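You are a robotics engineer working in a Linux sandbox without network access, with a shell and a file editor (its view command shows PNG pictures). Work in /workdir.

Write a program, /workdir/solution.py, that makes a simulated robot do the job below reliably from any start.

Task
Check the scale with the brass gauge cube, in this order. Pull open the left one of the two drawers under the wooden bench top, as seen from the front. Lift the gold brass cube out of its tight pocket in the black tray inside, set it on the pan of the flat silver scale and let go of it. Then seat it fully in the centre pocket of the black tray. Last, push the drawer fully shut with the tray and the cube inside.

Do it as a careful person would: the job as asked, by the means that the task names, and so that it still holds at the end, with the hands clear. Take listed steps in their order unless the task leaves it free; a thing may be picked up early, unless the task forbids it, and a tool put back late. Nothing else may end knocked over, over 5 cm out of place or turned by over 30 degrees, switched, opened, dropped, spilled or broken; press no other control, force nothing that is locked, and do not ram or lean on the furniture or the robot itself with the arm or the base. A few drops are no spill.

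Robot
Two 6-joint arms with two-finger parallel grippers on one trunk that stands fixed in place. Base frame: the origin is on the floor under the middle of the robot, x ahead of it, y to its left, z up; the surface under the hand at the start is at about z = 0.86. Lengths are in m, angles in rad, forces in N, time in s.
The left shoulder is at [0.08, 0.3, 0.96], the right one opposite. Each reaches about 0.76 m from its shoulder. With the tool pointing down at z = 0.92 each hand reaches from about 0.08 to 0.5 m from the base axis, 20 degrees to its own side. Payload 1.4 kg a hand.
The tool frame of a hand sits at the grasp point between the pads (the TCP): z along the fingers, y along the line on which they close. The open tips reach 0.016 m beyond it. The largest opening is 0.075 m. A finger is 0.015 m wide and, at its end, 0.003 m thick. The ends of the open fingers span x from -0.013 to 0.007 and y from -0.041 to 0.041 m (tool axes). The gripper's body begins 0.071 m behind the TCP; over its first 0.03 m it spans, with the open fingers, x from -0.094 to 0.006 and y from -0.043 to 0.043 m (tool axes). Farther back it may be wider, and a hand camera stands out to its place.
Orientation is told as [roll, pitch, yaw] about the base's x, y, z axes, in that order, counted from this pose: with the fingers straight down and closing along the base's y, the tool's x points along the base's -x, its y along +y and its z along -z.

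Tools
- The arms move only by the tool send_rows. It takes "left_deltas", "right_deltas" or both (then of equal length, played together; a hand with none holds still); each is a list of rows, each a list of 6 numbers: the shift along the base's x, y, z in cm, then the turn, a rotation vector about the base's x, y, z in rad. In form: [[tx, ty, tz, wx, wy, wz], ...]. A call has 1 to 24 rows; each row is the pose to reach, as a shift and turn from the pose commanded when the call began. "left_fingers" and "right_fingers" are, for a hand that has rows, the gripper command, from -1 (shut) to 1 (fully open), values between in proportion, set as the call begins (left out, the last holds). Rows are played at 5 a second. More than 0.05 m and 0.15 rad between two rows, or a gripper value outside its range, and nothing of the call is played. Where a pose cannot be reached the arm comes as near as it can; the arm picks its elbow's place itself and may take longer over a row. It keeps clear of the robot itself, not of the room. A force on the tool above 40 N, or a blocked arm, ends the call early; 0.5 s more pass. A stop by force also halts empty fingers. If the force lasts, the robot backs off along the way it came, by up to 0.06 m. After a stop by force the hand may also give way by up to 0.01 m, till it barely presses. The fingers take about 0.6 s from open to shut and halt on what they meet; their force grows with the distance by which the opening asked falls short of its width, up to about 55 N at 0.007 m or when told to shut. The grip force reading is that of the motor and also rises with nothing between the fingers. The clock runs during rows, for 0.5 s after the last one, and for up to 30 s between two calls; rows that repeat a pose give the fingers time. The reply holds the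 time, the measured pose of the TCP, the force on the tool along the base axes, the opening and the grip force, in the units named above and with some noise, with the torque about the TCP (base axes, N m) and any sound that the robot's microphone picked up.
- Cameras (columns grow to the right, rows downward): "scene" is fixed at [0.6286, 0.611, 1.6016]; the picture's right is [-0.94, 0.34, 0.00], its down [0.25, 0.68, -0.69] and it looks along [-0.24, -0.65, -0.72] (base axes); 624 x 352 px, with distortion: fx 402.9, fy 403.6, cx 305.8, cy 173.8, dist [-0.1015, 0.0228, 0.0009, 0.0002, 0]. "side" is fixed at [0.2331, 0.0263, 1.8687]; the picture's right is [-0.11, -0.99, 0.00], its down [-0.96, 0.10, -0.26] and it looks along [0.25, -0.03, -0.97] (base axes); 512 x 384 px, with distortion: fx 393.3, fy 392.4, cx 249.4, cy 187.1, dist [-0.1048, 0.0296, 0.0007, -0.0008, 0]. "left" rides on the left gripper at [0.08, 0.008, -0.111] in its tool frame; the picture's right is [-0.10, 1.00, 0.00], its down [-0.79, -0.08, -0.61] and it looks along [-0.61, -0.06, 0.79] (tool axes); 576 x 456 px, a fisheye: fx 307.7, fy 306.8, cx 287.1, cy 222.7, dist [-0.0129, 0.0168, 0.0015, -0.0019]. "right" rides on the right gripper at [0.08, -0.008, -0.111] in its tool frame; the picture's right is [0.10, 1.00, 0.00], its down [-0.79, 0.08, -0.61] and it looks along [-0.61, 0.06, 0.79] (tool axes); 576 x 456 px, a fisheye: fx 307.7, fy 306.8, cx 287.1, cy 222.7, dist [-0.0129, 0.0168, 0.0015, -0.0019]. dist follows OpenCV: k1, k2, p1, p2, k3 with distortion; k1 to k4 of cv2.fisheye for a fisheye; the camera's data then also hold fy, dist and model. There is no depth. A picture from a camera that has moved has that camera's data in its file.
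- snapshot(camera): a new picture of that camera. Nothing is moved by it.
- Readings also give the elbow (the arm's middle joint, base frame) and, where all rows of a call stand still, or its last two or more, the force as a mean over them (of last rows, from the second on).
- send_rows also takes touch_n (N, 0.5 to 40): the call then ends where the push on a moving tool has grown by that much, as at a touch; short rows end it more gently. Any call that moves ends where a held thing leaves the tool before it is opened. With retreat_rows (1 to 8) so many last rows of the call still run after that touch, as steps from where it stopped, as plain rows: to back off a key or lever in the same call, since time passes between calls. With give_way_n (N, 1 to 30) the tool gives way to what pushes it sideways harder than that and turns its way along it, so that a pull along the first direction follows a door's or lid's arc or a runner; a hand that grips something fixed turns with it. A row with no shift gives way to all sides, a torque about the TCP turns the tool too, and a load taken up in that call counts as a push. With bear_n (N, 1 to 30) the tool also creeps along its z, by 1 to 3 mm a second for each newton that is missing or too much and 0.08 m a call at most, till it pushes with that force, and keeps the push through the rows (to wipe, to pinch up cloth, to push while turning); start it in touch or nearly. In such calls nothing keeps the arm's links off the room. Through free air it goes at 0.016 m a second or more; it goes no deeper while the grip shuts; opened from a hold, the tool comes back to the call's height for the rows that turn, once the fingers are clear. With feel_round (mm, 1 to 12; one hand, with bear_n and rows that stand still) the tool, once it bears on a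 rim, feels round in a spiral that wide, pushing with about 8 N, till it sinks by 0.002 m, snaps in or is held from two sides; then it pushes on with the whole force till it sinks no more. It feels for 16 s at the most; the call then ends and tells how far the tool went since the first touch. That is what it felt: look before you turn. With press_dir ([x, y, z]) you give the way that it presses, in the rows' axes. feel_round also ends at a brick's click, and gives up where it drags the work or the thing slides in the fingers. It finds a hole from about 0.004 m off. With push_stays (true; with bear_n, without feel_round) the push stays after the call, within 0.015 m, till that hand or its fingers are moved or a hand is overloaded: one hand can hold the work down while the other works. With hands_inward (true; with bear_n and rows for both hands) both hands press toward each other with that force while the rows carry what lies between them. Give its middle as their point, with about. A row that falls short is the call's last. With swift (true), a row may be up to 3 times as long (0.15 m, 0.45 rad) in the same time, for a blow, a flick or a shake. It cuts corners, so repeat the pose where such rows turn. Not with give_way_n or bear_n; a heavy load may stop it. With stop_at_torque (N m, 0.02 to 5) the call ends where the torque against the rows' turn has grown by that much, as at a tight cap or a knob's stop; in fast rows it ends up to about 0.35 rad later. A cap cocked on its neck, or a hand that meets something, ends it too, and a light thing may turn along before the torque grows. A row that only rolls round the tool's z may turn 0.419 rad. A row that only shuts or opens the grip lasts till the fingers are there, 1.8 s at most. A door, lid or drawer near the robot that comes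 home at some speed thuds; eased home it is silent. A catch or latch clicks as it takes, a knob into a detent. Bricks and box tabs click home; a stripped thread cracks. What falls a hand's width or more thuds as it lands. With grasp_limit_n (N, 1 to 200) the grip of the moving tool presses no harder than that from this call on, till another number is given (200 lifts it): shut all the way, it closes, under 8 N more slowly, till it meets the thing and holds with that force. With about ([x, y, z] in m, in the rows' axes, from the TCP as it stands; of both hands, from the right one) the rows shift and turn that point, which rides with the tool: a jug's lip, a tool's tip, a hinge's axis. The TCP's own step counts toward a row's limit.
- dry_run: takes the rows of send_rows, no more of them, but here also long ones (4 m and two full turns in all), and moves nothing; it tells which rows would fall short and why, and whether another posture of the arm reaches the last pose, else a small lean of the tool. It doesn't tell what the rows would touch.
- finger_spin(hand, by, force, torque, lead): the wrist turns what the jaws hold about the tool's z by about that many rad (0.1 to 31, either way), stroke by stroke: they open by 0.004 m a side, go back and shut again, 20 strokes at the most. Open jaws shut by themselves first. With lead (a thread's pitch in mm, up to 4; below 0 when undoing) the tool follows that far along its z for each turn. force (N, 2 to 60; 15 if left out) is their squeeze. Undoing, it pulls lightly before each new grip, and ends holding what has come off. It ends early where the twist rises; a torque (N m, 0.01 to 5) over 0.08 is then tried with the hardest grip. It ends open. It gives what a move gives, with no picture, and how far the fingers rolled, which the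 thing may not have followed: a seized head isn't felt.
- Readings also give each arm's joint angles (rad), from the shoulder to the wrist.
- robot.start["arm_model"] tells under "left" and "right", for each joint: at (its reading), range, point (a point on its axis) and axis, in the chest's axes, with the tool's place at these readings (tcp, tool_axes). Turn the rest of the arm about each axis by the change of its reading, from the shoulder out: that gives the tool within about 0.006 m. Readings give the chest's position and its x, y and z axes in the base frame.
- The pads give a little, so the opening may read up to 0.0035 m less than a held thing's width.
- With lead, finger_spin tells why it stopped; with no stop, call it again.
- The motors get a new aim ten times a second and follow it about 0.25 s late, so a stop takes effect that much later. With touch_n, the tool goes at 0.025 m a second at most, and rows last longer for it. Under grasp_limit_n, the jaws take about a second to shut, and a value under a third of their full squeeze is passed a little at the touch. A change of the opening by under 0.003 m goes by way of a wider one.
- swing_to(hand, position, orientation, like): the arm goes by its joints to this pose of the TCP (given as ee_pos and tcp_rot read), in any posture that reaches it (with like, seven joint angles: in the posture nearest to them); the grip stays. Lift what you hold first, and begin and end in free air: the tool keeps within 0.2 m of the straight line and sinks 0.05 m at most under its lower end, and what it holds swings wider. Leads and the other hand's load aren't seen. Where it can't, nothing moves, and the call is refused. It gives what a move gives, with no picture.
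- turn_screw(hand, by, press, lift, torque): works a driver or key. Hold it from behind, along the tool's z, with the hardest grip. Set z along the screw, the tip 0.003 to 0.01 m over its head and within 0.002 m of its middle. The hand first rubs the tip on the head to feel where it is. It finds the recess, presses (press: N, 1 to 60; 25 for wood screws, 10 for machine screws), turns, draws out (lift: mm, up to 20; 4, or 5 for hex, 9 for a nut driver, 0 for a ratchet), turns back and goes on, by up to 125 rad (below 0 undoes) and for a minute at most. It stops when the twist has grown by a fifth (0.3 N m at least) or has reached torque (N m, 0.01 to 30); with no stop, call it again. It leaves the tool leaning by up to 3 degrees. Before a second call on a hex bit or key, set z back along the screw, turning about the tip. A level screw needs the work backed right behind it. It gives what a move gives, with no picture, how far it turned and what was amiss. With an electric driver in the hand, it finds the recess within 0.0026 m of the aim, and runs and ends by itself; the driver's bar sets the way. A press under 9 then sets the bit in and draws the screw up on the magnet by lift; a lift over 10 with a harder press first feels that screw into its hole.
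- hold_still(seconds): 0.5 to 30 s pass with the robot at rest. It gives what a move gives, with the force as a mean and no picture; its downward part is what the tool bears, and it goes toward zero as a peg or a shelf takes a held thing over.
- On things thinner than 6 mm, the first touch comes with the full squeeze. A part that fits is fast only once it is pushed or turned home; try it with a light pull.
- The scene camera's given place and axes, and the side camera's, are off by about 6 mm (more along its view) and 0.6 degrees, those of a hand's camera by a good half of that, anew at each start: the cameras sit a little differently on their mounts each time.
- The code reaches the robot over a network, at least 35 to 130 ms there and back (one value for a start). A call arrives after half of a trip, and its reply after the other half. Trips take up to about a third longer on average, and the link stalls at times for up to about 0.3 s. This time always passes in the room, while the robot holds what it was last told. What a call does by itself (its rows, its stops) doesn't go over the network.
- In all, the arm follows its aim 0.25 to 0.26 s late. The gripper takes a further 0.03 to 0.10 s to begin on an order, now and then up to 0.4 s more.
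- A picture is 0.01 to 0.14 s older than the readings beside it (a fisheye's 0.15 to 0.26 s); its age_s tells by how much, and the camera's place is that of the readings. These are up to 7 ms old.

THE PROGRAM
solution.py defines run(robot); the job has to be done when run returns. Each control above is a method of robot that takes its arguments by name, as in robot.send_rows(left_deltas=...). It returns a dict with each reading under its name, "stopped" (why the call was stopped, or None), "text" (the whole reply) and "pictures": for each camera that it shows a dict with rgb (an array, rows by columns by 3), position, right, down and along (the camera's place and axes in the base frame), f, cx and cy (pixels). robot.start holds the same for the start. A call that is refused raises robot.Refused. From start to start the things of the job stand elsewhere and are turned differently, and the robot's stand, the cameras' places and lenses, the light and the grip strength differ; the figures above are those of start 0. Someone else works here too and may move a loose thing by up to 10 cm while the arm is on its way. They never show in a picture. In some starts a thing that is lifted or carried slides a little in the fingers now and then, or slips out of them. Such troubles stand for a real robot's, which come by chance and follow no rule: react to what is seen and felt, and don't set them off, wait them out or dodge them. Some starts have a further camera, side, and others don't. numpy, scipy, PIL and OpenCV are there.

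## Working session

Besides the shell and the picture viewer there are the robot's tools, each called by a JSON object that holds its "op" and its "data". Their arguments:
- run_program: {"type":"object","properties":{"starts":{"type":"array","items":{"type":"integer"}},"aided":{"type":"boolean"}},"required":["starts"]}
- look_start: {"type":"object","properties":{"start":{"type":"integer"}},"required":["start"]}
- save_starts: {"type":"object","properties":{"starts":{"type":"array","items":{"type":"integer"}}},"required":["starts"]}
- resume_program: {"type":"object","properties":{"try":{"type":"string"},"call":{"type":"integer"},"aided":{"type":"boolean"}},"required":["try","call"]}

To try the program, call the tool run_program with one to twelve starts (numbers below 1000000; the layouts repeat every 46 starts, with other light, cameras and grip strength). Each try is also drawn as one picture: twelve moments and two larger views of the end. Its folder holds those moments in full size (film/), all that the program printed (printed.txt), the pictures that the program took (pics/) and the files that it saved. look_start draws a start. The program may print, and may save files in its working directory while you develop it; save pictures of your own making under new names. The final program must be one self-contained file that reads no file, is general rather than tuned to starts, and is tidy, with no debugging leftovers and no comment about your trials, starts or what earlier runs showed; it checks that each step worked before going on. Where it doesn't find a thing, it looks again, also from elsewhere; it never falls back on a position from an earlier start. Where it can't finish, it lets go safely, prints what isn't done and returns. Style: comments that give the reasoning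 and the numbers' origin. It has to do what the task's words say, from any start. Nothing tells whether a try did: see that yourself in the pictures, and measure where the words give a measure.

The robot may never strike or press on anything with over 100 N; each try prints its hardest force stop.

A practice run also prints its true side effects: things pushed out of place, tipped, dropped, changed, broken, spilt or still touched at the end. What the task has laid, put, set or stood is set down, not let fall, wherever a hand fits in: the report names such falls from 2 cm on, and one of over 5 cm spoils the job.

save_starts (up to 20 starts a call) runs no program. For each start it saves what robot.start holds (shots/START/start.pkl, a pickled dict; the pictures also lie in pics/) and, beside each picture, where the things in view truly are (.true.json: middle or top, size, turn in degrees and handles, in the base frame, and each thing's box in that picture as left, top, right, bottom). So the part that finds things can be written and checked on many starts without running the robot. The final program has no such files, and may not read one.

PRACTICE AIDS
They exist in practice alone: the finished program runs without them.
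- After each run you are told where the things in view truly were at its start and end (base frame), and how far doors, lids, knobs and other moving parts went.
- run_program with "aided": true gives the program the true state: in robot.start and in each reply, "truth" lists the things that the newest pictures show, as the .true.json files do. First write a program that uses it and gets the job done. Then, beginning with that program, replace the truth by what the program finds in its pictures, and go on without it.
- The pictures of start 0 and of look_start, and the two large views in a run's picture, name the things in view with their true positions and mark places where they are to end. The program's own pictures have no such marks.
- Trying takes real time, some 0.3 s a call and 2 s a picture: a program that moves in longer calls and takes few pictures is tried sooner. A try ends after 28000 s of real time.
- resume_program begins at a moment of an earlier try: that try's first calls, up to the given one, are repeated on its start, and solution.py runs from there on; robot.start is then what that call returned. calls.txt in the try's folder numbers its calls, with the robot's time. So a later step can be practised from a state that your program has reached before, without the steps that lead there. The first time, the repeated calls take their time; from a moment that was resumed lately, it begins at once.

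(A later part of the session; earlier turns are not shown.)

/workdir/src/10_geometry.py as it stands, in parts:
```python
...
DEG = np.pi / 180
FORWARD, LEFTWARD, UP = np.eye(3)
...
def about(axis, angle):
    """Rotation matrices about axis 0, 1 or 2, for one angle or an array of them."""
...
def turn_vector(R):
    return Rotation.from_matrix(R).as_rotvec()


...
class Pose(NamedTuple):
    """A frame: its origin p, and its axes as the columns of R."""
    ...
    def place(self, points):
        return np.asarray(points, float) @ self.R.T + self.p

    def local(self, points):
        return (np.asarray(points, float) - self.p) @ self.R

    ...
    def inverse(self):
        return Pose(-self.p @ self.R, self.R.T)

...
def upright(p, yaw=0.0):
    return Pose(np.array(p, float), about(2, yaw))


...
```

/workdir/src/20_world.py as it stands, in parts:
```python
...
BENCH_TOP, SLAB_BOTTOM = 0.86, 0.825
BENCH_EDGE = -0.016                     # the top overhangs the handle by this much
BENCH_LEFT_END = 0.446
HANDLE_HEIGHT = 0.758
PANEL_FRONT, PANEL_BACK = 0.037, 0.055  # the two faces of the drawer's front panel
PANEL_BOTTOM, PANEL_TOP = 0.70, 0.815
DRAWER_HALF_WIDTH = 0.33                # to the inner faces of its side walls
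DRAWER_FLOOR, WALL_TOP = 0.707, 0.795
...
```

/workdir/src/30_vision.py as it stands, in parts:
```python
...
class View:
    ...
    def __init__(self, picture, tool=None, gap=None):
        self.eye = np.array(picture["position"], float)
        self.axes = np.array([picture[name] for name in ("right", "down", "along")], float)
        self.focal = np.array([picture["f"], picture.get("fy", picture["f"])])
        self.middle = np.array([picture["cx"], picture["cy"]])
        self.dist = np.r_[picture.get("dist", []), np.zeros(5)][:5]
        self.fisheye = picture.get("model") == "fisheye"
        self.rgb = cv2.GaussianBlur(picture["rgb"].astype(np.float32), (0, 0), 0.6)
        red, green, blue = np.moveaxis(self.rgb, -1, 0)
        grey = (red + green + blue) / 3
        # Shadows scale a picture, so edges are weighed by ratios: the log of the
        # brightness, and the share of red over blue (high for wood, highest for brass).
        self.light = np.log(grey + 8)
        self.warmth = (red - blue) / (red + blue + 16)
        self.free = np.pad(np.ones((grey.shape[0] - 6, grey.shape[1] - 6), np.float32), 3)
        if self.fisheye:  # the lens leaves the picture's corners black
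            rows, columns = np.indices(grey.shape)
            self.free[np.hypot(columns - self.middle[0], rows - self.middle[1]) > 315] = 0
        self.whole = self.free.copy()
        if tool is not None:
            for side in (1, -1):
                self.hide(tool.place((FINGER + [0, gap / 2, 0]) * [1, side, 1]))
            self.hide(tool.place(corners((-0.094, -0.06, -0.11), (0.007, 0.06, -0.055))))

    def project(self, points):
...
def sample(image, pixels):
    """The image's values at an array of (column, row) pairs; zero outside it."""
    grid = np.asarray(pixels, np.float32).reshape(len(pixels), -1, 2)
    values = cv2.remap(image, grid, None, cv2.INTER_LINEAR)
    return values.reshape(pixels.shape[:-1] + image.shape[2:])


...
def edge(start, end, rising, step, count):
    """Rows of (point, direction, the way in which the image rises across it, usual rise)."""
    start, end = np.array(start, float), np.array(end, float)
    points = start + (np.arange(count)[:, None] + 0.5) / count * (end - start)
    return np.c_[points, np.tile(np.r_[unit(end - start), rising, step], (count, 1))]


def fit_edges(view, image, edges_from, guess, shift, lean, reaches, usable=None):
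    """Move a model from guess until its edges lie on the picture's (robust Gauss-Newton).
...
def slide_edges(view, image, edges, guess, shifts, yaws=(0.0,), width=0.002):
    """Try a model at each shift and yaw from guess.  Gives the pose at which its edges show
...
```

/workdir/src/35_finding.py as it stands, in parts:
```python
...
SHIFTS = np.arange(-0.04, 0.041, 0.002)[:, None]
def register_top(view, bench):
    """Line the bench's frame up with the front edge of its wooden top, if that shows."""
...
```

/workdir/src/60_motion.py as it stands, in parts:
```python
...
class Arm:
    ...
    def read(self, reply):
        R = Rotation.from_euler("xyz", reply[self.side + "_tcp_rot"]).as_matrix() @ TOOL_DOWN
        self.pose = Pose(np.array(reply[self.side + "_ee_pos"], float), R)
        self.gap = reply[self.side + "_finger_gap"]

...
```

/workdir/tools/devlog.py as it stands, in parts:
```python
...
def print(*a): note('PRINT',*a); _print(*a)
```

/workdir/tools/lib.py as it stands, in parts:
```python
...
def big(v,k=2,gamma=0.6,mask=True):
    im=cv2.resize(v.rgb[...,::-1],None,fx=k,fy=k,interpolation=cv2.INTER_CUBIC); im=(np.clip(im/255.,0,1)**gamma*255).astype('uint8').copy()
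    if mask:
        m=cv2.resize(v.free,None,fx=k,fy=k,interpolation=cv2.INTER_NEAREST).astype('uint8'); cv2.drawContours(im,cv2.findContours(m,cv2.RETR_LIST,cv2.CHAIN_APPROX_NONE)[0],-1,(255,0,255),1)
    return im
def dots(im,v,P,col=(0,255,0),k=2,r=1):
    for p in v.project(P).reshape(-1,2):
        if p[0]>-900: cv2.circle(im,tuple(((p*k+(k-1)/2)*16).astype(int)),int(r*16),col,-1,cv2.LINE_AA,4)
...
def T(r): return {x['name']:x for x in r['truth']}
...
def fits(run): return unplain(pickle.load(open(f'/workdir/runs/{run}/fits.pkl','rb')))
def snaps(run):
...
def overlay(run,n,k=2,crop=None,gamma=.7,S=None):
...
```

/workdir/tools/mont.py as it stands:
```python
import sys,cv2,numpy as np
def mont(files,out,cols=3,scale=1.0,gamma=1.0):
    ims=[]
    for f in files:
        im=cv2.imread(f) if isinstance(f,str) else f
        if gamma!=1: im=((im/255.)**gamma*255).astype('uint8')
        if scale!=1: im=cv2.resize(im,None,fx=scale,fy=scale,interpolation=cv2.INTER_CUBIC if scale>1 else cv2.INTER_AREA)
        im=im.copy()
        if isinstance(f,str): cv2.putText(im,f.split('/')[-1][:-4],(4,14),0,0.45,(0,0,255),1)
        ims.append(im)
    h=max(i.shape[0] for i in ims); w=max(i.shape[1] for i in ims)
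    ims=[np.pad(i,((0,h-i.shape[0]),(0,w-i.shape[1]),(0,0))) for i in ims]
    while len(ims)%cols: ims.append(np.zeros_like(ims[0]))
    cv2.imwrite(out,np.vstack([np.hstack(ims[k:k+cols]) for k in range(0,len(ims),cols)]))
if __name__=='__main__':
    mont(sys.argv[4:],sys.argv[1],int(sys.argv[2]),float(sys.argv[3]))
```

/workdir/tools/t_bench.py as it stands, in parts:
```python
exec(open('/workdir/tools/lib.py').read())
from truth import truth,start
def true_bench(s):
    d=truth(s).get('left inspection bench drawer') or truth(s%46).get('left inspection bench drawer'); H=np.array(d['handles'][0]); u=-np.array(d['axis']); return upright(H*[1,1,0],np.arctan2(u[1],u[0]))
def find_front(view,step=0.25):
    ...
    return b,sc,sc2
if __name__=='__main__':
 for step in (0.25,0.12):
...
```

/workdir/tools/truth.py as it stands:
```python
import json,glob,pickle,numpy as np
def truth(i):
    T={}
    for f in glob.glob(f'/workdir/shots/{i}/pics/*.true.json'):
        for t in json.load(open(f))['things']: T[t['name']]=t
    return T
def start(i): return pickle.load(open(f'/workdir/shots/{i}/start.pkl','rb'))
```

```bash
cd /workdir; python3 - <<'E'
import sys; sys.argv=['x']; __name__='x'
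exec(open('/workdir/tools/t_bench.py').read())
ims=[]
for run,k in (('012_start2',7),('012_start3',12),('012_start11',10),('012_start5',12)):
    S=snaps(run); v=S[k][1](); B=true_bench(int(run[9:])); print(run,B.local(v.eye)); im=big(v,2,.6,False)[:560,200:1100].copy(); ims.append(im)
mont(ims,'/tmp/a.png',2)
E
```

```text
012_start2 [-0.19   -0.1196  0.7797]
012_start3 [-0.1646  0.0761  0.7774]
012_start11 [-0.1411  0.0783  0.8195]Traceback (most recent call last):
  File "<stdin>", line 5, in <module>
KeyError: 12
```

View /tmp/a.png

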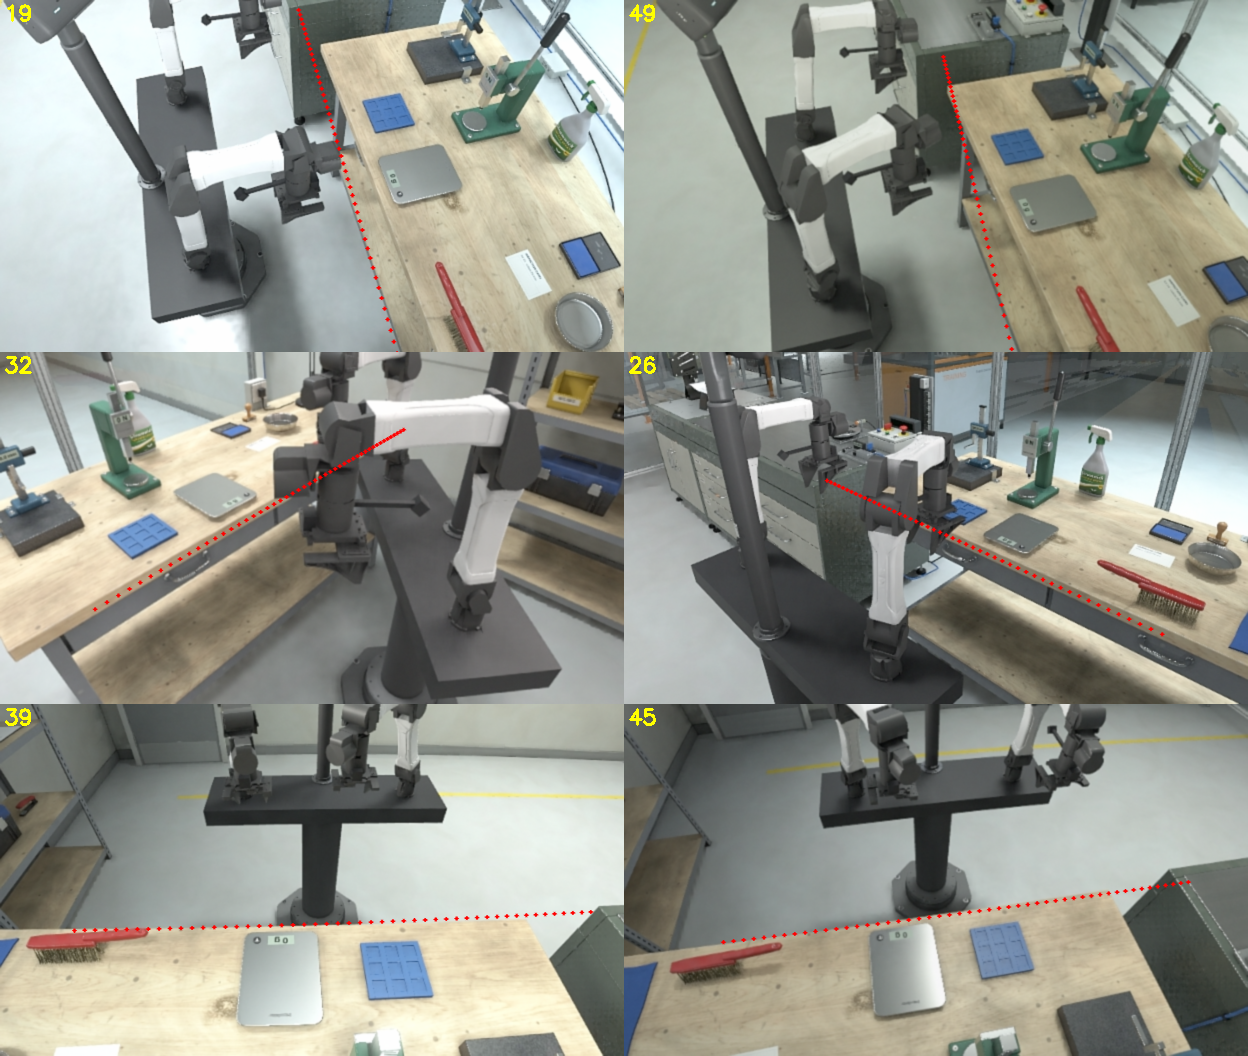

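```bash
cd /workdir; python3 - <<'E'
import sys; sys.argv=['x']; __name__='x'
exec(open('/workdir/tools/t_bench.py').read())
ims=[]
for run in ('012_start2','012_start3','012_start11','012_start5'):
    S=snaps(run); v=S[list(S)[3]][1](); B=true_bench(int(run[9:])); print(run,B.local(v.eye)); im=big(v,1.5,.6,False)[:420,130:830].copy(); ims.append(im)
mont(ims,'/tmp/a.png',2)
E
```

```text
012_start2 [-0.1363 -0.1071  0.7733]
012_start3 [-0.1646  0.0761  0.7774]
012_start11 [-0.1411  0.0783  0.8195]
012_start5 [-0.1513  0.0806  0.7774]
```

View /tmp/a.png

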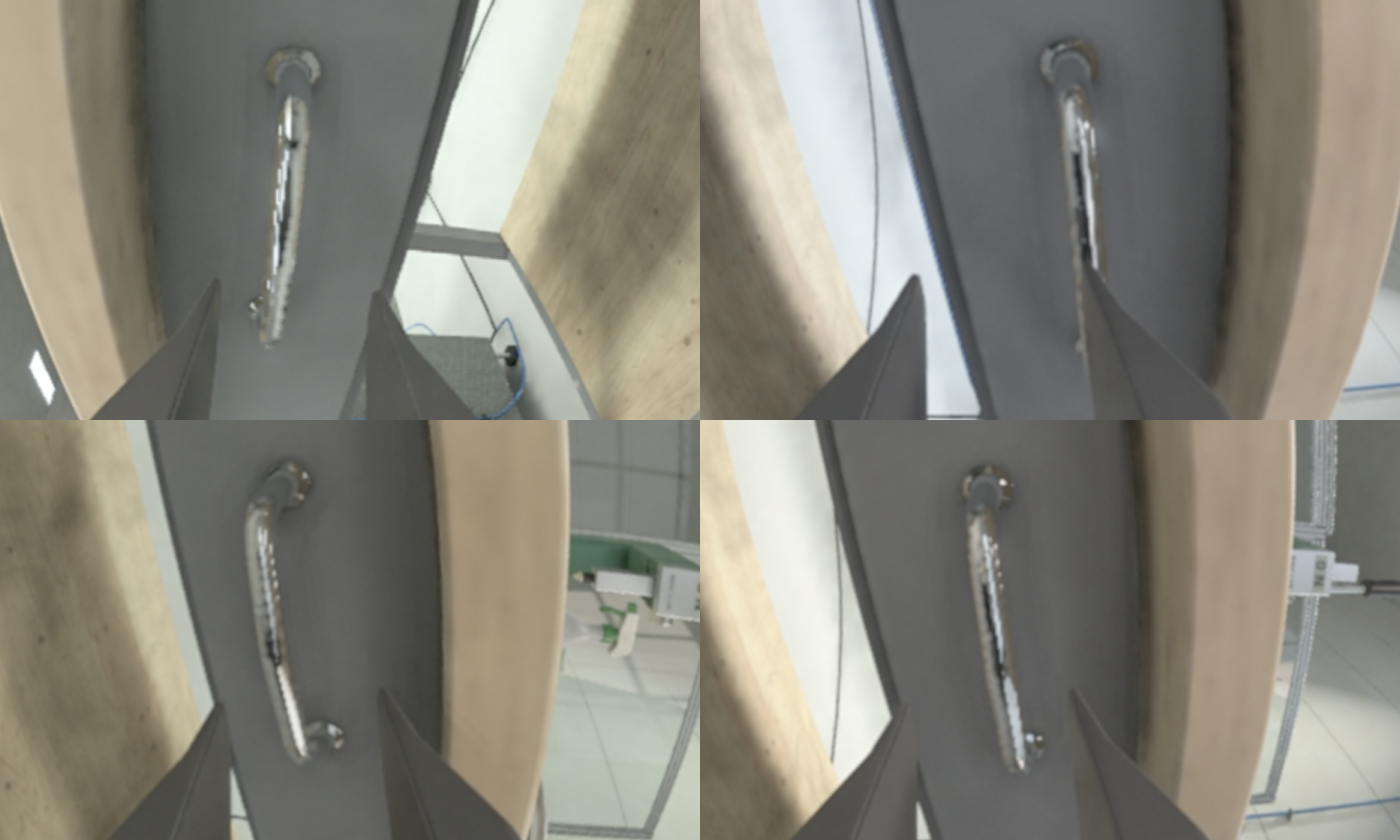

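```bash
cd /workdir; python3 - <<'E'
import re
p='src/20_world.py'; s=open(p).read()
s=s.replace("HANDLE_HEIGHT = 0.758\n","HANDLE_HEIGHT, HANDLE_LENGTH = 0.758, 0.128\n")
s=s.replace("DRAWER_HALF_WIDTH = 0.33 ","RAIL_FRONT, RAIL_BOTTOM = 0.067, 0.68   # the frame's rail under the drawers\nDRAWER_HALF_WIDTH = 0.33 ")
open(p,'w').write(s)
p='src/30_vision.py'; s=open(p).read()
s=s.replace('''        self.free = np.pad(''','''        self.wood = np.log(np.maximum(red - blue, 0) + 25)
        self.free = np.pad(''')
open(p,'w').write(s)
E
cat > src/36_bench.py <<'E'


def find_bench(view):
    """A first guess at the bench's frame from the longest edge of wood that faces the robot.
    Its origin is not yet at the handle, but where that edge comes nearest."""
    slab = edge((BENCH_EDGE, -0.7, 0.843), (BENCH_EDGE, 0.7, 0.843), (1, 0, 0.5), 0.25, 70)
    bench, score = slide_edges(view, view.wood, slab, upright((0, 0, 0)),
                               np.arange(0.25, 0.95, 0.01)[:, None] * FORWARD,
                               np.arange(-80, 81, 2) * DEG, 0.02)
    return register_top(view, bench) if score > 0.3 else None


def front_edges(eye):
    """The long edges of the bench's front: wood above, the dark grey drawers, lighter below."""
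    def slope(x, z):
        return (z - eye[2]) / (x - eye[0])

    lines = [(BENCH_EDGE, SLAB_BOTTOM, UP),
             (*min((PANEL_FRONT, PANEL_BOTTOM), (RAIL_FRONT, RAIL_BOTTOM), key=lambda e: slope(*e)), -UP)]
    if eye[2] < BENCH_TOP:
        lines.append((BENCH_EDGE, BENCH_TOP, -UP))
    if slope(PANEL_FRONT, PANEL_TOP) < slope(BENCH_EDGE, SLAB_BOTTOM) and eye[2] < SLAB_BOTTOM:
        lines.append((PANEL_FRONT, PANEL_TOP, UP))
    half = min(-2 * eye[0], 0.6)
    return np.vstack([edge((x, eye[1] - half, z), (x, eye[1] + half, z), rising, 0.25, 60)
                      for x, z, rising in lines])


def register_front(view, bench):
    """Line the bench's frame up with its front, in all but its place along that; or None."""
    image = view.light + 4 * view.warmth
    eye = bench.local(view.eye)
    shifts = np.array(list(itertools.product(np.arange(-0.05, 0.051, 0.005), [0],
                                             np.arange(-0.06, 0.061, 0.003))))
    rough, _ = slide_edges(view, image, front_edges(eye), bench, shifts, np.arange(-6, 7, 3) * DEG,
                           0.025 * abs(eye[0]))
    pose, support = fit_edges(view, image, front_edges, rough, (0.02, 0.001, 0.02), 4 * DEG,
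                              (14, 10, 6, 4, 3, 2))
    return pose if support > 0.4 else None


def find_left_end(view, bench):
    """The bench's frame, moved along the front to suit the left end of its top; or None."""
    along = np.arange(-1, 1, 0.005)
    pixels = view.project(bench.place(along[:, None] * LEFTWARD + [BENCH_EDGE, 0, 0.845]))
    wood, free = sample(view.warmth, pixels) > 0.08, sample(view.free, pixels) > 0.99
    votes = np.where(wood, 1.0, -1.0) * free
    end = np.argmax(np.cumsum(votes))  # the split with most wood on its right and least on its left
    if votes[max(end - 40, 0):end].sum() < 25 or votes[end + 1:end + 13].sum() > -8:
        return None
    return bench @ upright((0, along[end] - BENCH_LEFT_END, 0))


def find_handle(view, bench, span):
    """The bench's frame, moved along the front by up to span onto the handle; or None.
    The chrome's glints and dark streaks stand out from the plain panel around it."""
    busy = abs(view.light - cv2.GaussianBlur(view.light, (0, 0), 2))
    busy = cv2.GaussianBlur(np.minimum(busy, 0.1), (0, 0), 2)
    half = HANDLE_LENGTH / 2
    bow = np.vstack([np.linspace((0, -half, 0), (0, half, 0), 24),
                     *(np.linspace((0, y, 0), (PANEL_FRONT, y, 0), 6) for y in (-half, half))])
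    beside = np.vstack([np.linspace((0, y + 0.015 * np.sign(y), 0), (0, 2 * y, 0), 12)
                        for y in (-half, half)])
    shifts = np.arange(-span, span, 0.003)[:, None, None] * LEFTWARD
    means = []
    for points in (bow, beside):
        pixels = view.project(bench.place(points + shifts + HANDLE_HEIGHT * UP))
        free = sample(view.free, pixels)
        means.append(np.sum(sample(busy, pixels) * free, 1) / np.maximum(free.sum(1), len(points) / 2))
    best = np.argmax(means[0] - means[1])
    find_handle.score = (means[0][best], means[1][best])
    return bench @ upright(shifts[best, 0]) if means[0][best] - means[1][best] > 0.012 else None
E
cat > tools/t_handle.py <<'E'
exec(open('/workdir/tools/lib.py').read())
from truth import truth,start
def true_bench(s):
    d=truth(s%46).get('left inspection bench drawer'); H=np.array(d['handles'][0]); u=-np.array(d['axis']); return upright(H*[1,1,0],np.arctan2(u[1],u[0]))
def show(v,B,tag,survey):
    im=big(v,1,.7,False); f=register_front(v,B); txt=tag
    if f is not None:
        dots(im,v,f.place(front_edges(f.local(v.eye))[:,:3]),(0,255,0),1,1)
        if survey:
            e=find_left_end(v,f); txt+=f' end {e and round(f.local(e.p)[1]*1000)}'
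            if e: f=e; dots(im,v,f.place([[BENCH_EDGE,BENCH_LEFT_END,.845]]),(255,0,0),1,4)
        h=find_handle(v,f,0.12); txt+=f' {np.round(find_handle.score,3)}'
        if h is not None:
            half=HANDLE_LENGTH/2; P=np.vstack([np.linspace((0,-half,0),(0,half,0),9),[[.037,-half,0],[.037,half,0]]])+HANDLE_HEIGHT*UP
            dots(im,v,h.place(P),(0,0,255),1,1.5); txt+=f' eye {((h.local(v.eye)-B.local(v.eye))*1000).round()} h {(B.local(h.place(HANDLE_HEIGHT*UP))*1000-[0,0,758]).round()} rot {(turn_vector(B.R.T@h.R)/DEG).round(1)}'
    print(txt); cv2.putText(im,tag,(4,20),0,.7,(0,255,255),2); return im[:300]
if __name__=='__main__':
    ims=[]
    for run in sys.argv[1:]:
        S=snaps(run); ks=list(S); B=true_bench(int(run[9:]))
        for i in (0,2,3): ims.append(show(S[ks[i]][1](),B,f'{run[4:]} #{ks[i]}',i==0))
    mont(ims,'/tmp/a.png',3)
E
python3 tools/t_handle.py 012_start2 012_start3 012_start11 012_start5
```

```text
start2 #3 end 69 [0.07  0.006] eye [-114.   -6.    1.] h [ 79.  -4. -73.] rot [ 0.4  5.2 -0.9]
start2 #7 [0.065 0.004] eye [-7. 10. -4.] h [ 5. -7.  4.] rot [1.  0.4 0.6]
start2 #10 [0.063 0.004] eye [-6. 11. -5.] h [  5. -10.   5.] rot [1.  0.7 0.6]
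start3 #4
start3 #8
start3 #12 [0.019 0.001] eye [ 25.  -6. -39.] h [-26.   5.  44.] rot [-2.7 -0.6 -0.9]
start11 #4 end None [0.047 0.005] eye [ 69.  57. -31.] h [-38.  -1.  33.] rot [ 0.4 -0.6  8. ]
start11 #8 [0.056 0.004] eye [-1. 18.  9.] h [  8.  -0. -11.] rot [0.3 0.5 5. ]
start11 #10 [0.055 0.004] eye [-2.  6. 10.] h [  8.   5. -10.] rot [ 0.1 -0.1  4.3]
start5 #3
start5 #7 [0.076 0.004] eye [ -4. -10.   2.] h [2. 4. 2.] rot [-2.8 -0.  -1.3]
start5 #10 [0.077 0.003] eye [ -5. -16.  -0.] h [ 3. 11.  2.] rot [-2.6  0.4 -1.4]
```

View /tmp/a.png

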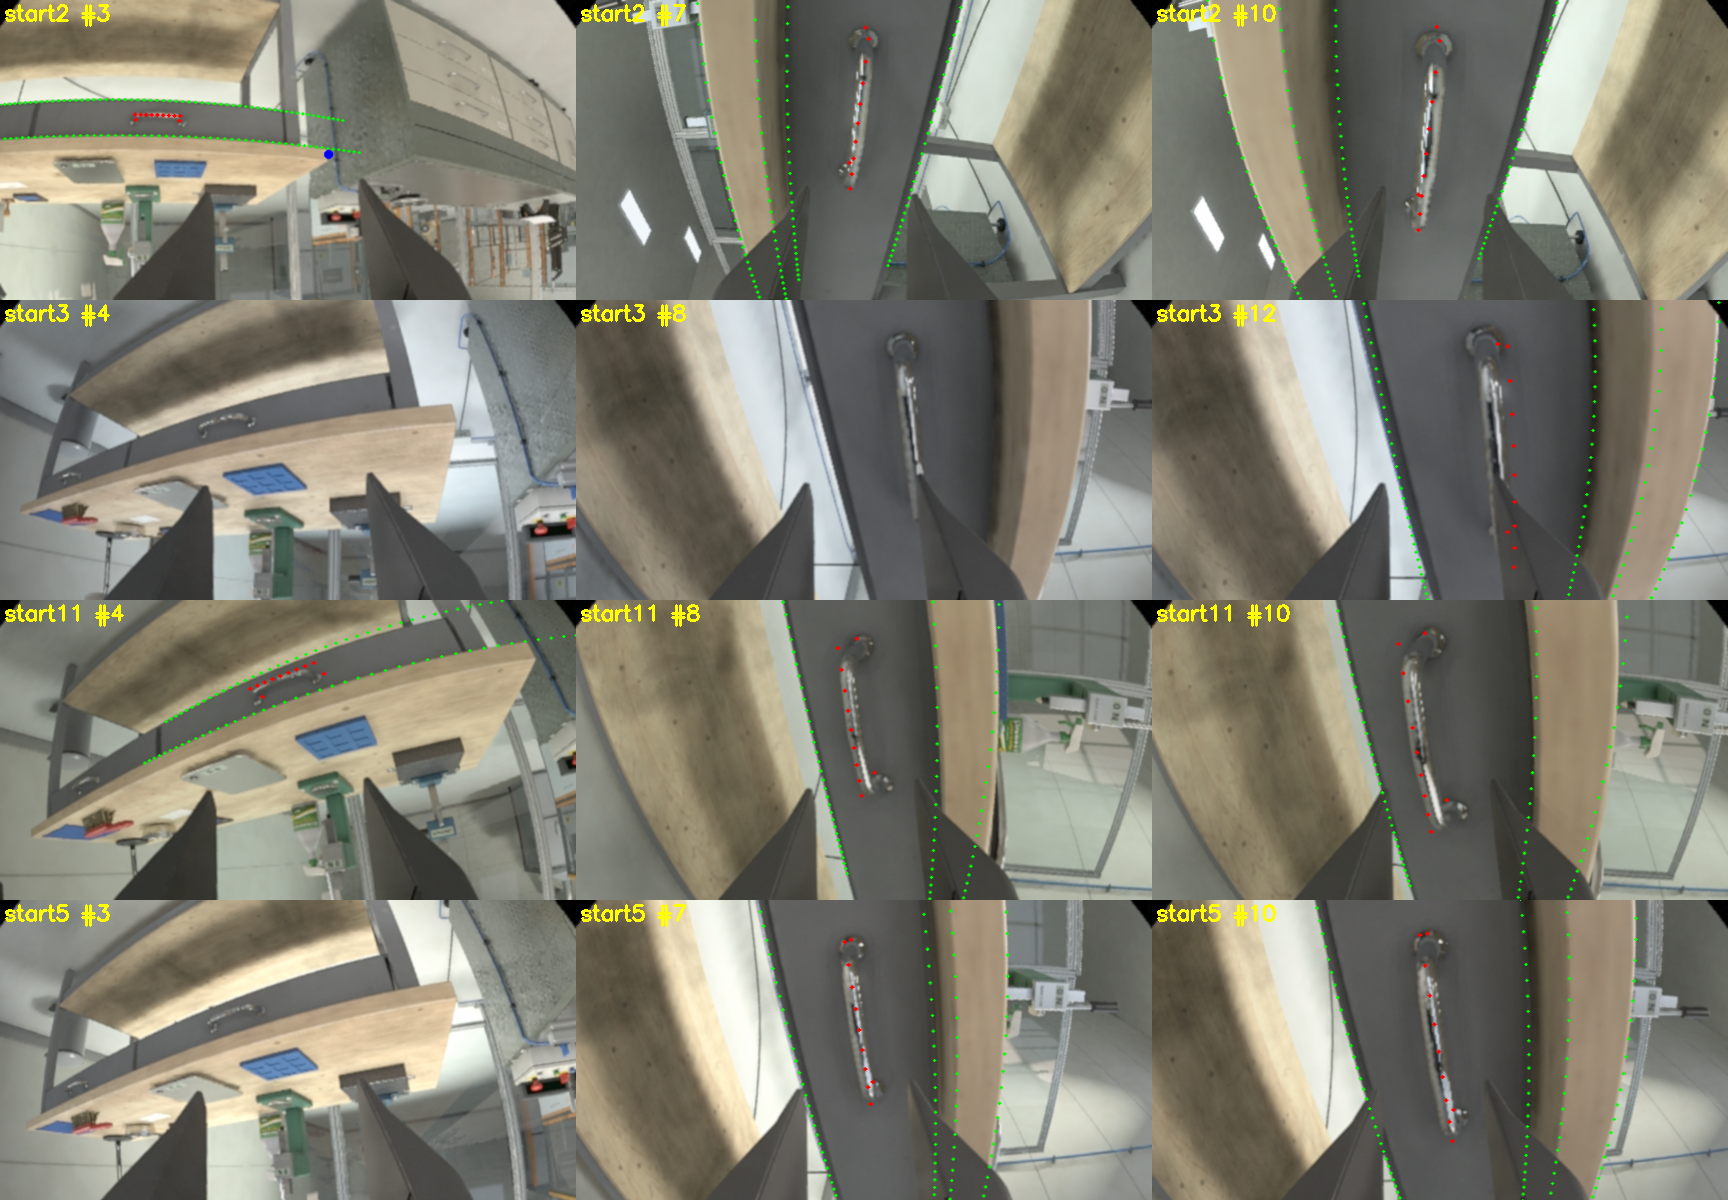

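```bash
cd /workdir; cat > src/36_bench.py <<'E'


def find_bench(view):
    """A first guess at the bench's frame from the longest edge of wood that faces the robot.
    Its origin is not yet at the handle, but where that edge comes nearest."""
    slab = edge((BENCH_EDGE, -0.7, 0.843), (BENCH_EDGE, 0.7, 0.843), (1, 0, 0.5), 0.25, 70)
    bench, score = slide_edges(view, view.wood, slab, upright((0, 0, 0)),
                               np.arange(0.25, 0.95, 0.01)[:, None] * FORWARD,
                               np.arange(-80, 81, 2) * DEG, 0.02)
    return register_top(view, bench) if score > 0.3 else None


def find_left_end(view, bench):
    """The bench's frame, laid on the front of its top and on that front's left end; or None."""
    slab = edge((BENCH_EDGE, -0.6, SLAB_BOTTOM), (BENCH_EDGE, 0.6, SLAB_BOTTOM), UP, 0.08, 60)
    bench = bench @ upright(bench.local(view.eye) * LEFTWARD)
    bench, score = slide_edges(view, view.warmth, slab, bench, 3 * SHIFTS * UP,
                               np.arange(-12, 12.1, 1) * DEG, 0.008)
    along = np.arange(-1, 1, 0.005)
    pixels = view.project(bench.place(along[:, None] * LEFTWARD + [BENCH_EDGE, 0, 0.845]))
    votes = np.sign(sample(view.warmth, pixels) - 0.08) * sample(view.free, pixels)
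    end = np.argmax(np.cumsum(votes))  # the split with most wood on its right and least on its left
    if score < 0.4 or votes[max(end - 40, 0):end].sum() < 25 or votes[end + 1:end + 13].sum() > -8:
        return None
    return bench @ upright((0, along[end] - BENCH_LEFT_END, 0))


def front_edges(eye):
    """The long edges of the bench's front, seen from near the handle: the wooden top's
    face and underside, and the lower end of the dark grey below them."""
    def slope(x, z):
        return (z - eye[2]) / (x - eye[0])

    lowest = min((PANEL_FRONT, PANEL_BOTTOM), (RAIL_FRONT, RAIL_BOTTOM), key=lambda e: slope(*e))
    lines = [(BENCH_EDGE, SLAB_BOTTOM, UP), (*lowest, -UP)]
    if eye[2] < BENCH_TOP:
        lines.append((BENCH_EDGE, BENCH_TOP, -UP))
    if slope(PANEL_FRONT, PANEL_TOP) < slope(BENCH_EDGE, SLAB_BOTTOM):
        lines.append((PANEL_FRONT, PANEL_TOP, UP))
    return np.vstack([edge((x, -0.2, z), (x, 0.2, z), rising, 0.25, 50) for x, z, rising in lines])


def register_front(view, bench):
    """Line the bench's frame up with its front, in all but its place along that; or None."""
    image = view.wood + np.minimum(view.light, np.percentile(view.light, 70))
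    middle = upright(HANDLE_HEIGHT * UP)

    def edges_from(eye):
        return front_edges(eye + middle.p) - np.r_[middle.p, np.zeros(7)]

    shifts = np.array(list(itertools.product(np.arange(-0.05, 0.051, 0.004), [0],
                                             np.arange(-0.06, 0.061, 0.003))))
    best = (None, 0.4)
    for roll in (-3, 0, 3):
        guess = bench @ Pose(middle.p, about(0, roll * DEG))
        rough, _ = slide_edges(view, image, edges_from(guess.local(view.eye)), guess, shifts,
                               np.arange(-6, 7, 3) * DEG, 0.003)
        pose, support = fit_edges(view, image, edges_from, rough, (0.02, 0.001, 0.02), 3 * DEG,
                                  (12, 8, 6, 4, 3, 2))
        if support > best[1]:
            best = (pose @ middle.inverse(), support)
    register_front.score = best[1]
    return best[0]


def find_handle(view, bench, span):
    """The bench's frame, moved along the front by up to span onto the handle; or None.
    The chrome's glints and dark streaks stand out from the plain panel around it."""
    busy = abs(view.light - cv2.GaussianBlur(view.light, (0, 0), 2))
    busy = cv2.GaussianBlur(np.minimum(busy, 0.1), (0, 0), 2)
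    half = HANDLE_LENGTH / 2
    bow = np.vstack([np.linspace((0, -half, 0), (0, half, 0), 24),
                     *(np.linspace((0, y, 0), (PANEL_FRONT, y, 0), 6) for y in (-half, half))])
    beside = np.vstack([np.linspace((0, y + 0.015 * np.sign(y), 0), (0, 2 * y, 0), 12)
                        for y in (-half, half)])
    shifts = np.array(list(itertools.product([0], np.arange(-span, span, 0.003), SHIFTS[:, 0] / 2)))
    means = []
    for points in (bow, beside):
        pixels = view.project(bench.place(points + shifts[:, None] + HANDLE_HEIGHT * UP))
        free = sample(view.free, pixels)
        means.append(np.sum(sample(busy, pixels) * free, 1) / np.maximum(free.sum(1), len(points) / 2))
    best = np.argmax(means[0] - means[1])
    find_handle.score = (means[0][best], means[1][best], shifts[best][2])
    return bench @ upright(shifts[best]) if means[0][best] - means[1][best] > 0.02 else None
E
cat > tools/t_handle.py <<'E'
exec(open('/workdir/tools/lib.py').read())
from truth import truth,start
def true_bench(s):
    d=truth(s%46).get('left inspection bench drawer'); H=np.array(d['handles'][0]); u=-np.array(d['axis']); return upright(H*[1,1,0],np.arctan2(u[1],u[0]))
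def show(v,B,tag,survey):
    im=big(v,1,.7,False); f=find_left_end(v,B) if survey else register_front(v,B); txt=tag
    if f is not None:
        dots(im,v,f.place(front_edges(f.local(v.eye))[:,:3]),(0,255,0),1,1)
        if survey: dots(im,v,f.place([[BENCH_EDGE,BENCH_LEFT_END,.845]]),(255,0,0),1,4); txt+=f' end {round(B.local(f.p)[1]*1000)}'
        else: txt+=f' sup {register_front.score:.2f}'
        h=find_handle(v,f,0.12); txt+=f' {np.round(find_handle.score,3)}'
        if h is not None:
            half=HANDLE_LENGTH/2; P=np.vstack([np.linspace((0,-half,0),(0,half,0),9),[[.037,-half,0],[.037,half,0]]])+HANDLE_HEIGHT*UP
            dots(im,v,h.place(P),(0,0,255),1,1.5); txt+=f' eye {((h.local(v.eye)-B.local(v.eye))*1000).round()} h {(B.local(h.place(HANDLE_HEIGHT*UP))*1000-[0,0,758]).round()} rot {(turn_vector(B.R.T@h.R)/DEG).round(1)}'
    print(txt); cv2.putText(im,tag,(4,20),0,.7,(0,255,255),2); return im[:300]
if __name__=='__main__':
    ims=[]
    for run in sys.argv[1:]:
        S=snaps(run); ks=list(S); B=true_bench(int(run[9:]))
        for i in (0,2,3): ims.append(show(S[ks[i]][1](),B,f'{run[4:]} #{ks[i]}',i==0))
    mont(ims,'/tmp/a.png',3)
E
time python3 tools/t_handle.py 012_start2 012_start3 012_start11 012_start5
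```

```text
start2 #3 end 10 [0.07  0.005 0.007] eye [  0. -25.  23.] h [ -2.   1. -23.] rot [ 0.  0. -2.]
start2 #7 sup 0.76 [ 0.07   0.004 -0.003] eye [-6. 11.  2.] h [ 5. -9.  1.] rot [ 0.9 -0.2  0.7]
start2 #10 sup 0.77 [ 0.07   0.003 -0.003] eye [-6.  8. -0.] h [ 5. -6.  2.] rot [1.  0.1 0.5]
start3 #4 end 11 [0.051 0.004 0.019] eye [   2. -133.  -85.] h [-30.  88.  85.] rot [ 0.  0. -6.]
start3 #8 sup 0.78 [ 0.079  0.001 -0.002] eye [ 32.  -3. -18.] h [-30.   8.  38.] rot [-4.7 -4.5  1.5]
start3 #12 sup 0.61 [ 0.079  0.    -0.008] eye [ 29.  -7. -34.] h [-27.  11.  37.] rot [-4.5  1.3  1.2]
start11 #4
start11 #8 sup 0.97 [0.055 0.004 0.006] eye [  8. -26.  14.] h [-5. 15. -1.] rot [-4.  -2.5 -1.4]
start11 #10 sup 0.73 [0.063 0.004 0.005] eye [ -0. -37.  13.] h [ 2. 30. -5.] rot [-3.8 -2.2 -1.1]
start5 #3 end -16 [0.068 0.005 0.008] eye [  1.  45. -14.] h [ 18. -19.  14.] rot [0. 0. 3.]
start5 #7 sup 0.72 [0.077 0.004 0.001] eye [ -4. -13.   1.] h [2. 6. 3.] rot [-2.8 -0.2 -1.4]
start5 #10 sup 0.77 [ 0.075  0.003 -0.001] eye [ -4. -13.   1.] h [3. 9. 2.] rot [-2.6  0.2 -1.3]
real	0m18.449s
user	0m17.216s
sys	0m2.062s
```

```bash
cd /workdir; python3 - <<'E'
exec(open('/workdir/tools/lib.py').read())
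for run in ('012_start2','012_start11','012_start5'):
    print(run,[(m,r is not None) for m,name,a,r in fits(run) if name=='find_tray'])
ims=[overlay('012_start11',174,1.5,gamma=.6)[:480],overlay('012_start2',116,1.5,gamma=.6)[:480],overlay('012_start5',24,1.5,gamma=.6)[:480],overlay('012_start5',21,1.5,gamma=.6)[:480]]
mont(ims,'/tmp/a.png',2)
E
```

```text
012_start2 [(20, True), (22, True), (26, True), (29, True), (60, True), (74, True), (78, True), (85, True), (89, True), (94, True), (99, True), (104, True), (109, True), (113, True), (116, True), (125, True), (127, True), (130, True), (132, True), (138, True), (143, True), (150, True), (155, True), (160, True), (164, True), (167, True)]
012_start11 [(17, True), (27, True), (37, True), (40, True), (43, True), (45, True), (49, False), (73, True), (77, True), (81, True), (85, True), (89, True), (93, True), (97, True), (121, True), (126, True), (136, False), (138, True), (140, True), (144, True), (146, True), (149, False), (151, True), (153, True), (155, False), (157, True), (159, True), (161, False), (164, False), (168, False), (174, True), (179, True), (186, True), (190, True), (195, False), (202, False), (208, True), (211, True), (217, True), (222, True), (226, False), (234, False), (240, False), (244, False), (248, False), (252, False), (256, False), (260, False), (266, False), (271, False), (278, False), (284, False), (289, False), (296, False), (304, True), (306, True), (310, True), (312, True), (318, True), (321, False), (327, False), (333, True), (338, False), (344, True), (350, True), (355, True), (362, True), (368, True), (373, True), (380, True), (386, True), (391, True), (398, True), (404, True), (408, True), (414, True), (420, True), (424, True), (431, True), (435, True), (440, True), (444, True), (452, True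), (454, True), (458, True), (462, False), (468, True), (473, True), (480, True), (484, False), (487, True), (491, True), (497, True), (502, True), (509, False), (515, True), (517, True), (524, True), (530, True), (535, True), (542, True), (548, False), (553, False), (558, False), (564, True), (568, True), (573, True), (576, True), (578, True), (582, True), (585, False), (591, True), (596, True), (605, False), (611, True), (616, True), (623, True), (629, True), (634, True), (641, True), (647, True), (652, False), (658, True), (664, True), (669, True), (673, True), (679, True), (684, True), (688, True), (693, True), (698, True), (702, True), (706, True), (711, True), (717, True), (725, True)]
012_start5 [(18, True), (20, True), (24, False), (28, False), (30, False), (39, False), (39, True), (44, True), (52, False), (54, True), (57, False), (57, False), (59, False), (61, False), (63, False), (95, True), (107, True), (111, True), (123, True), (138, True), (150, True), (164, True), (168, True), (184, True), (197, True), (201, True), (205, True), (209, True), (225, True), (240, True)]Traceback (most recent call last):
  File "<stdin>", line 4, in <module>
  File "<string>", line 40, in overlay
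KeyError: 21
```

View /tmp/a.png

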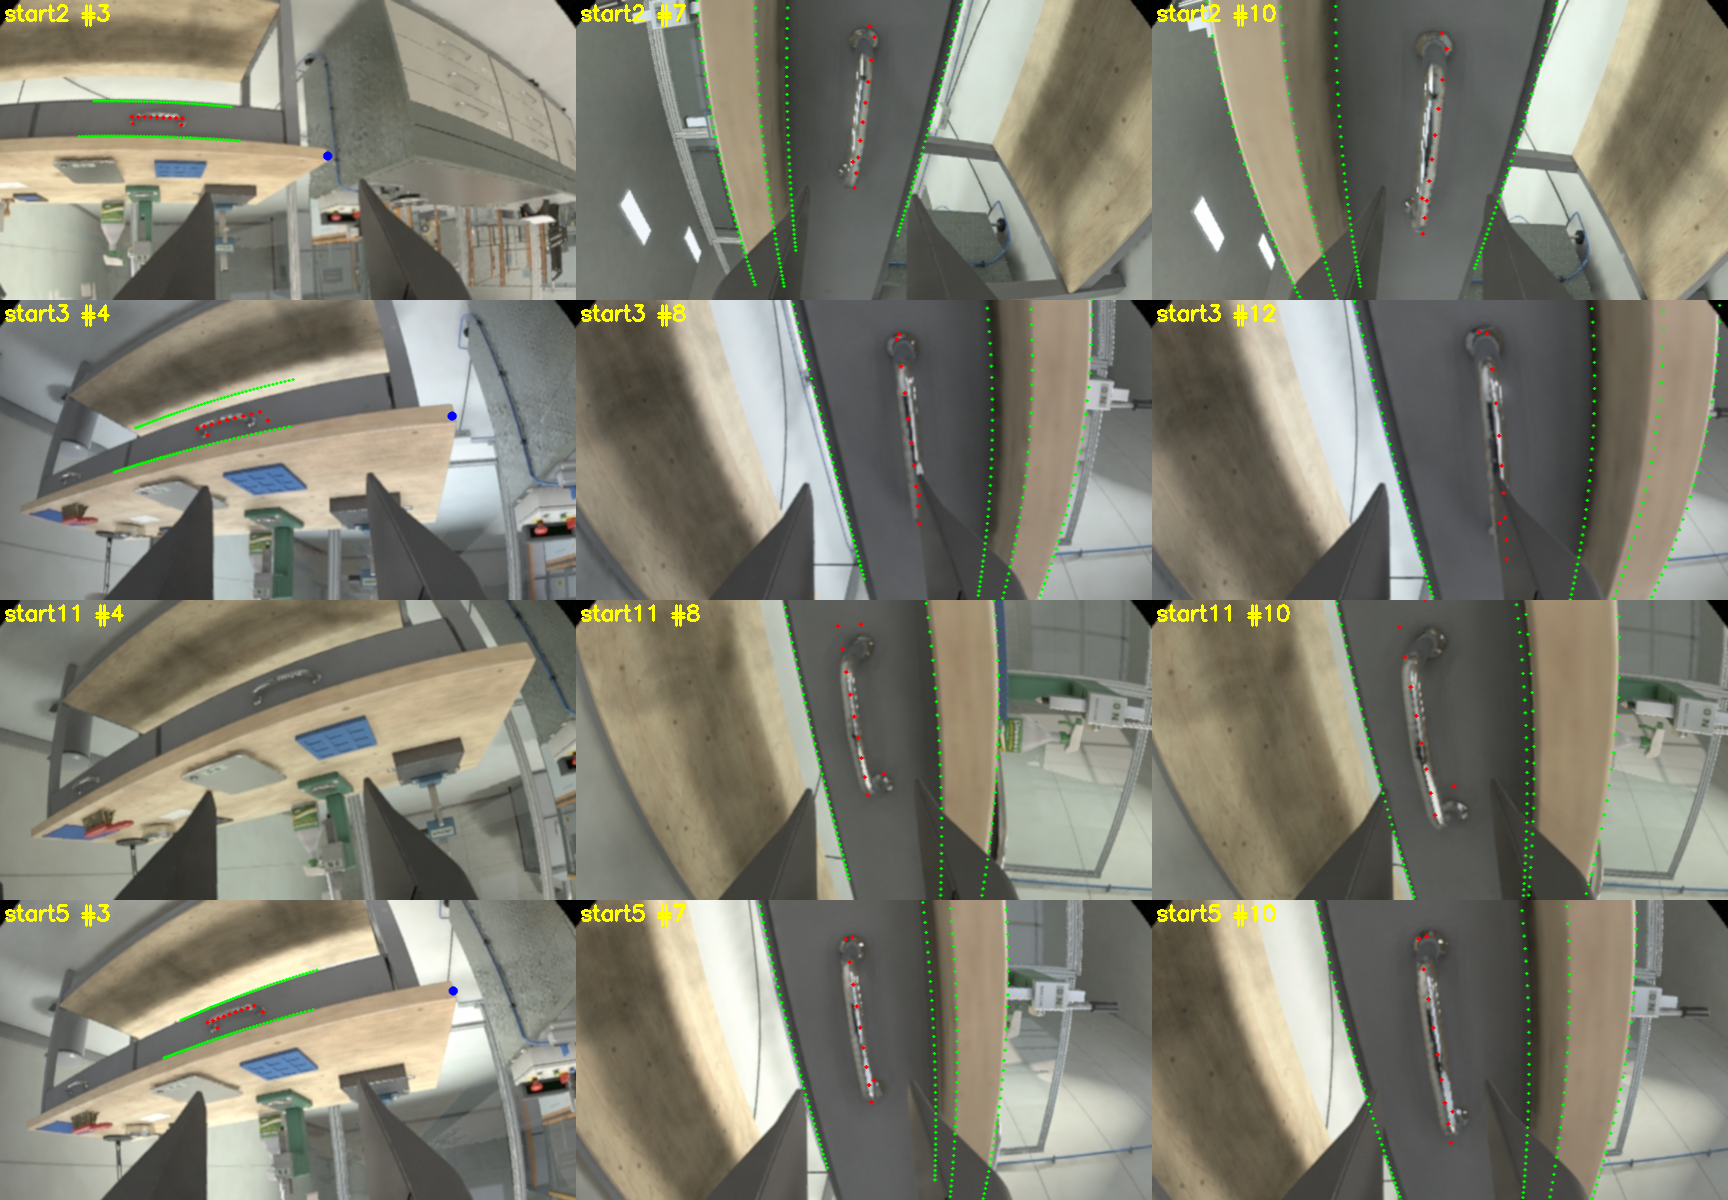

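```bash
cd /workdir; python3 - <<'E'
exec(open('/workdir/tools/lib.py').read())
ims=[]
for run,n in (('012_start11',174),('012_start2',116),('012_start5',24),('012_start5',20),('012_start11',234),('012_start11',161)):
    v=snaps(run)[n][1](); im=big(v,1.5,.55,False)[:420,60:800].copy(); cv2.putText(im,f'{run} {n}',(4,20),0,.7,(0,255,255),2); ims.append(im)
mont(ims,'/tmp/a.png',2)
E
```

```text
(no output)
```

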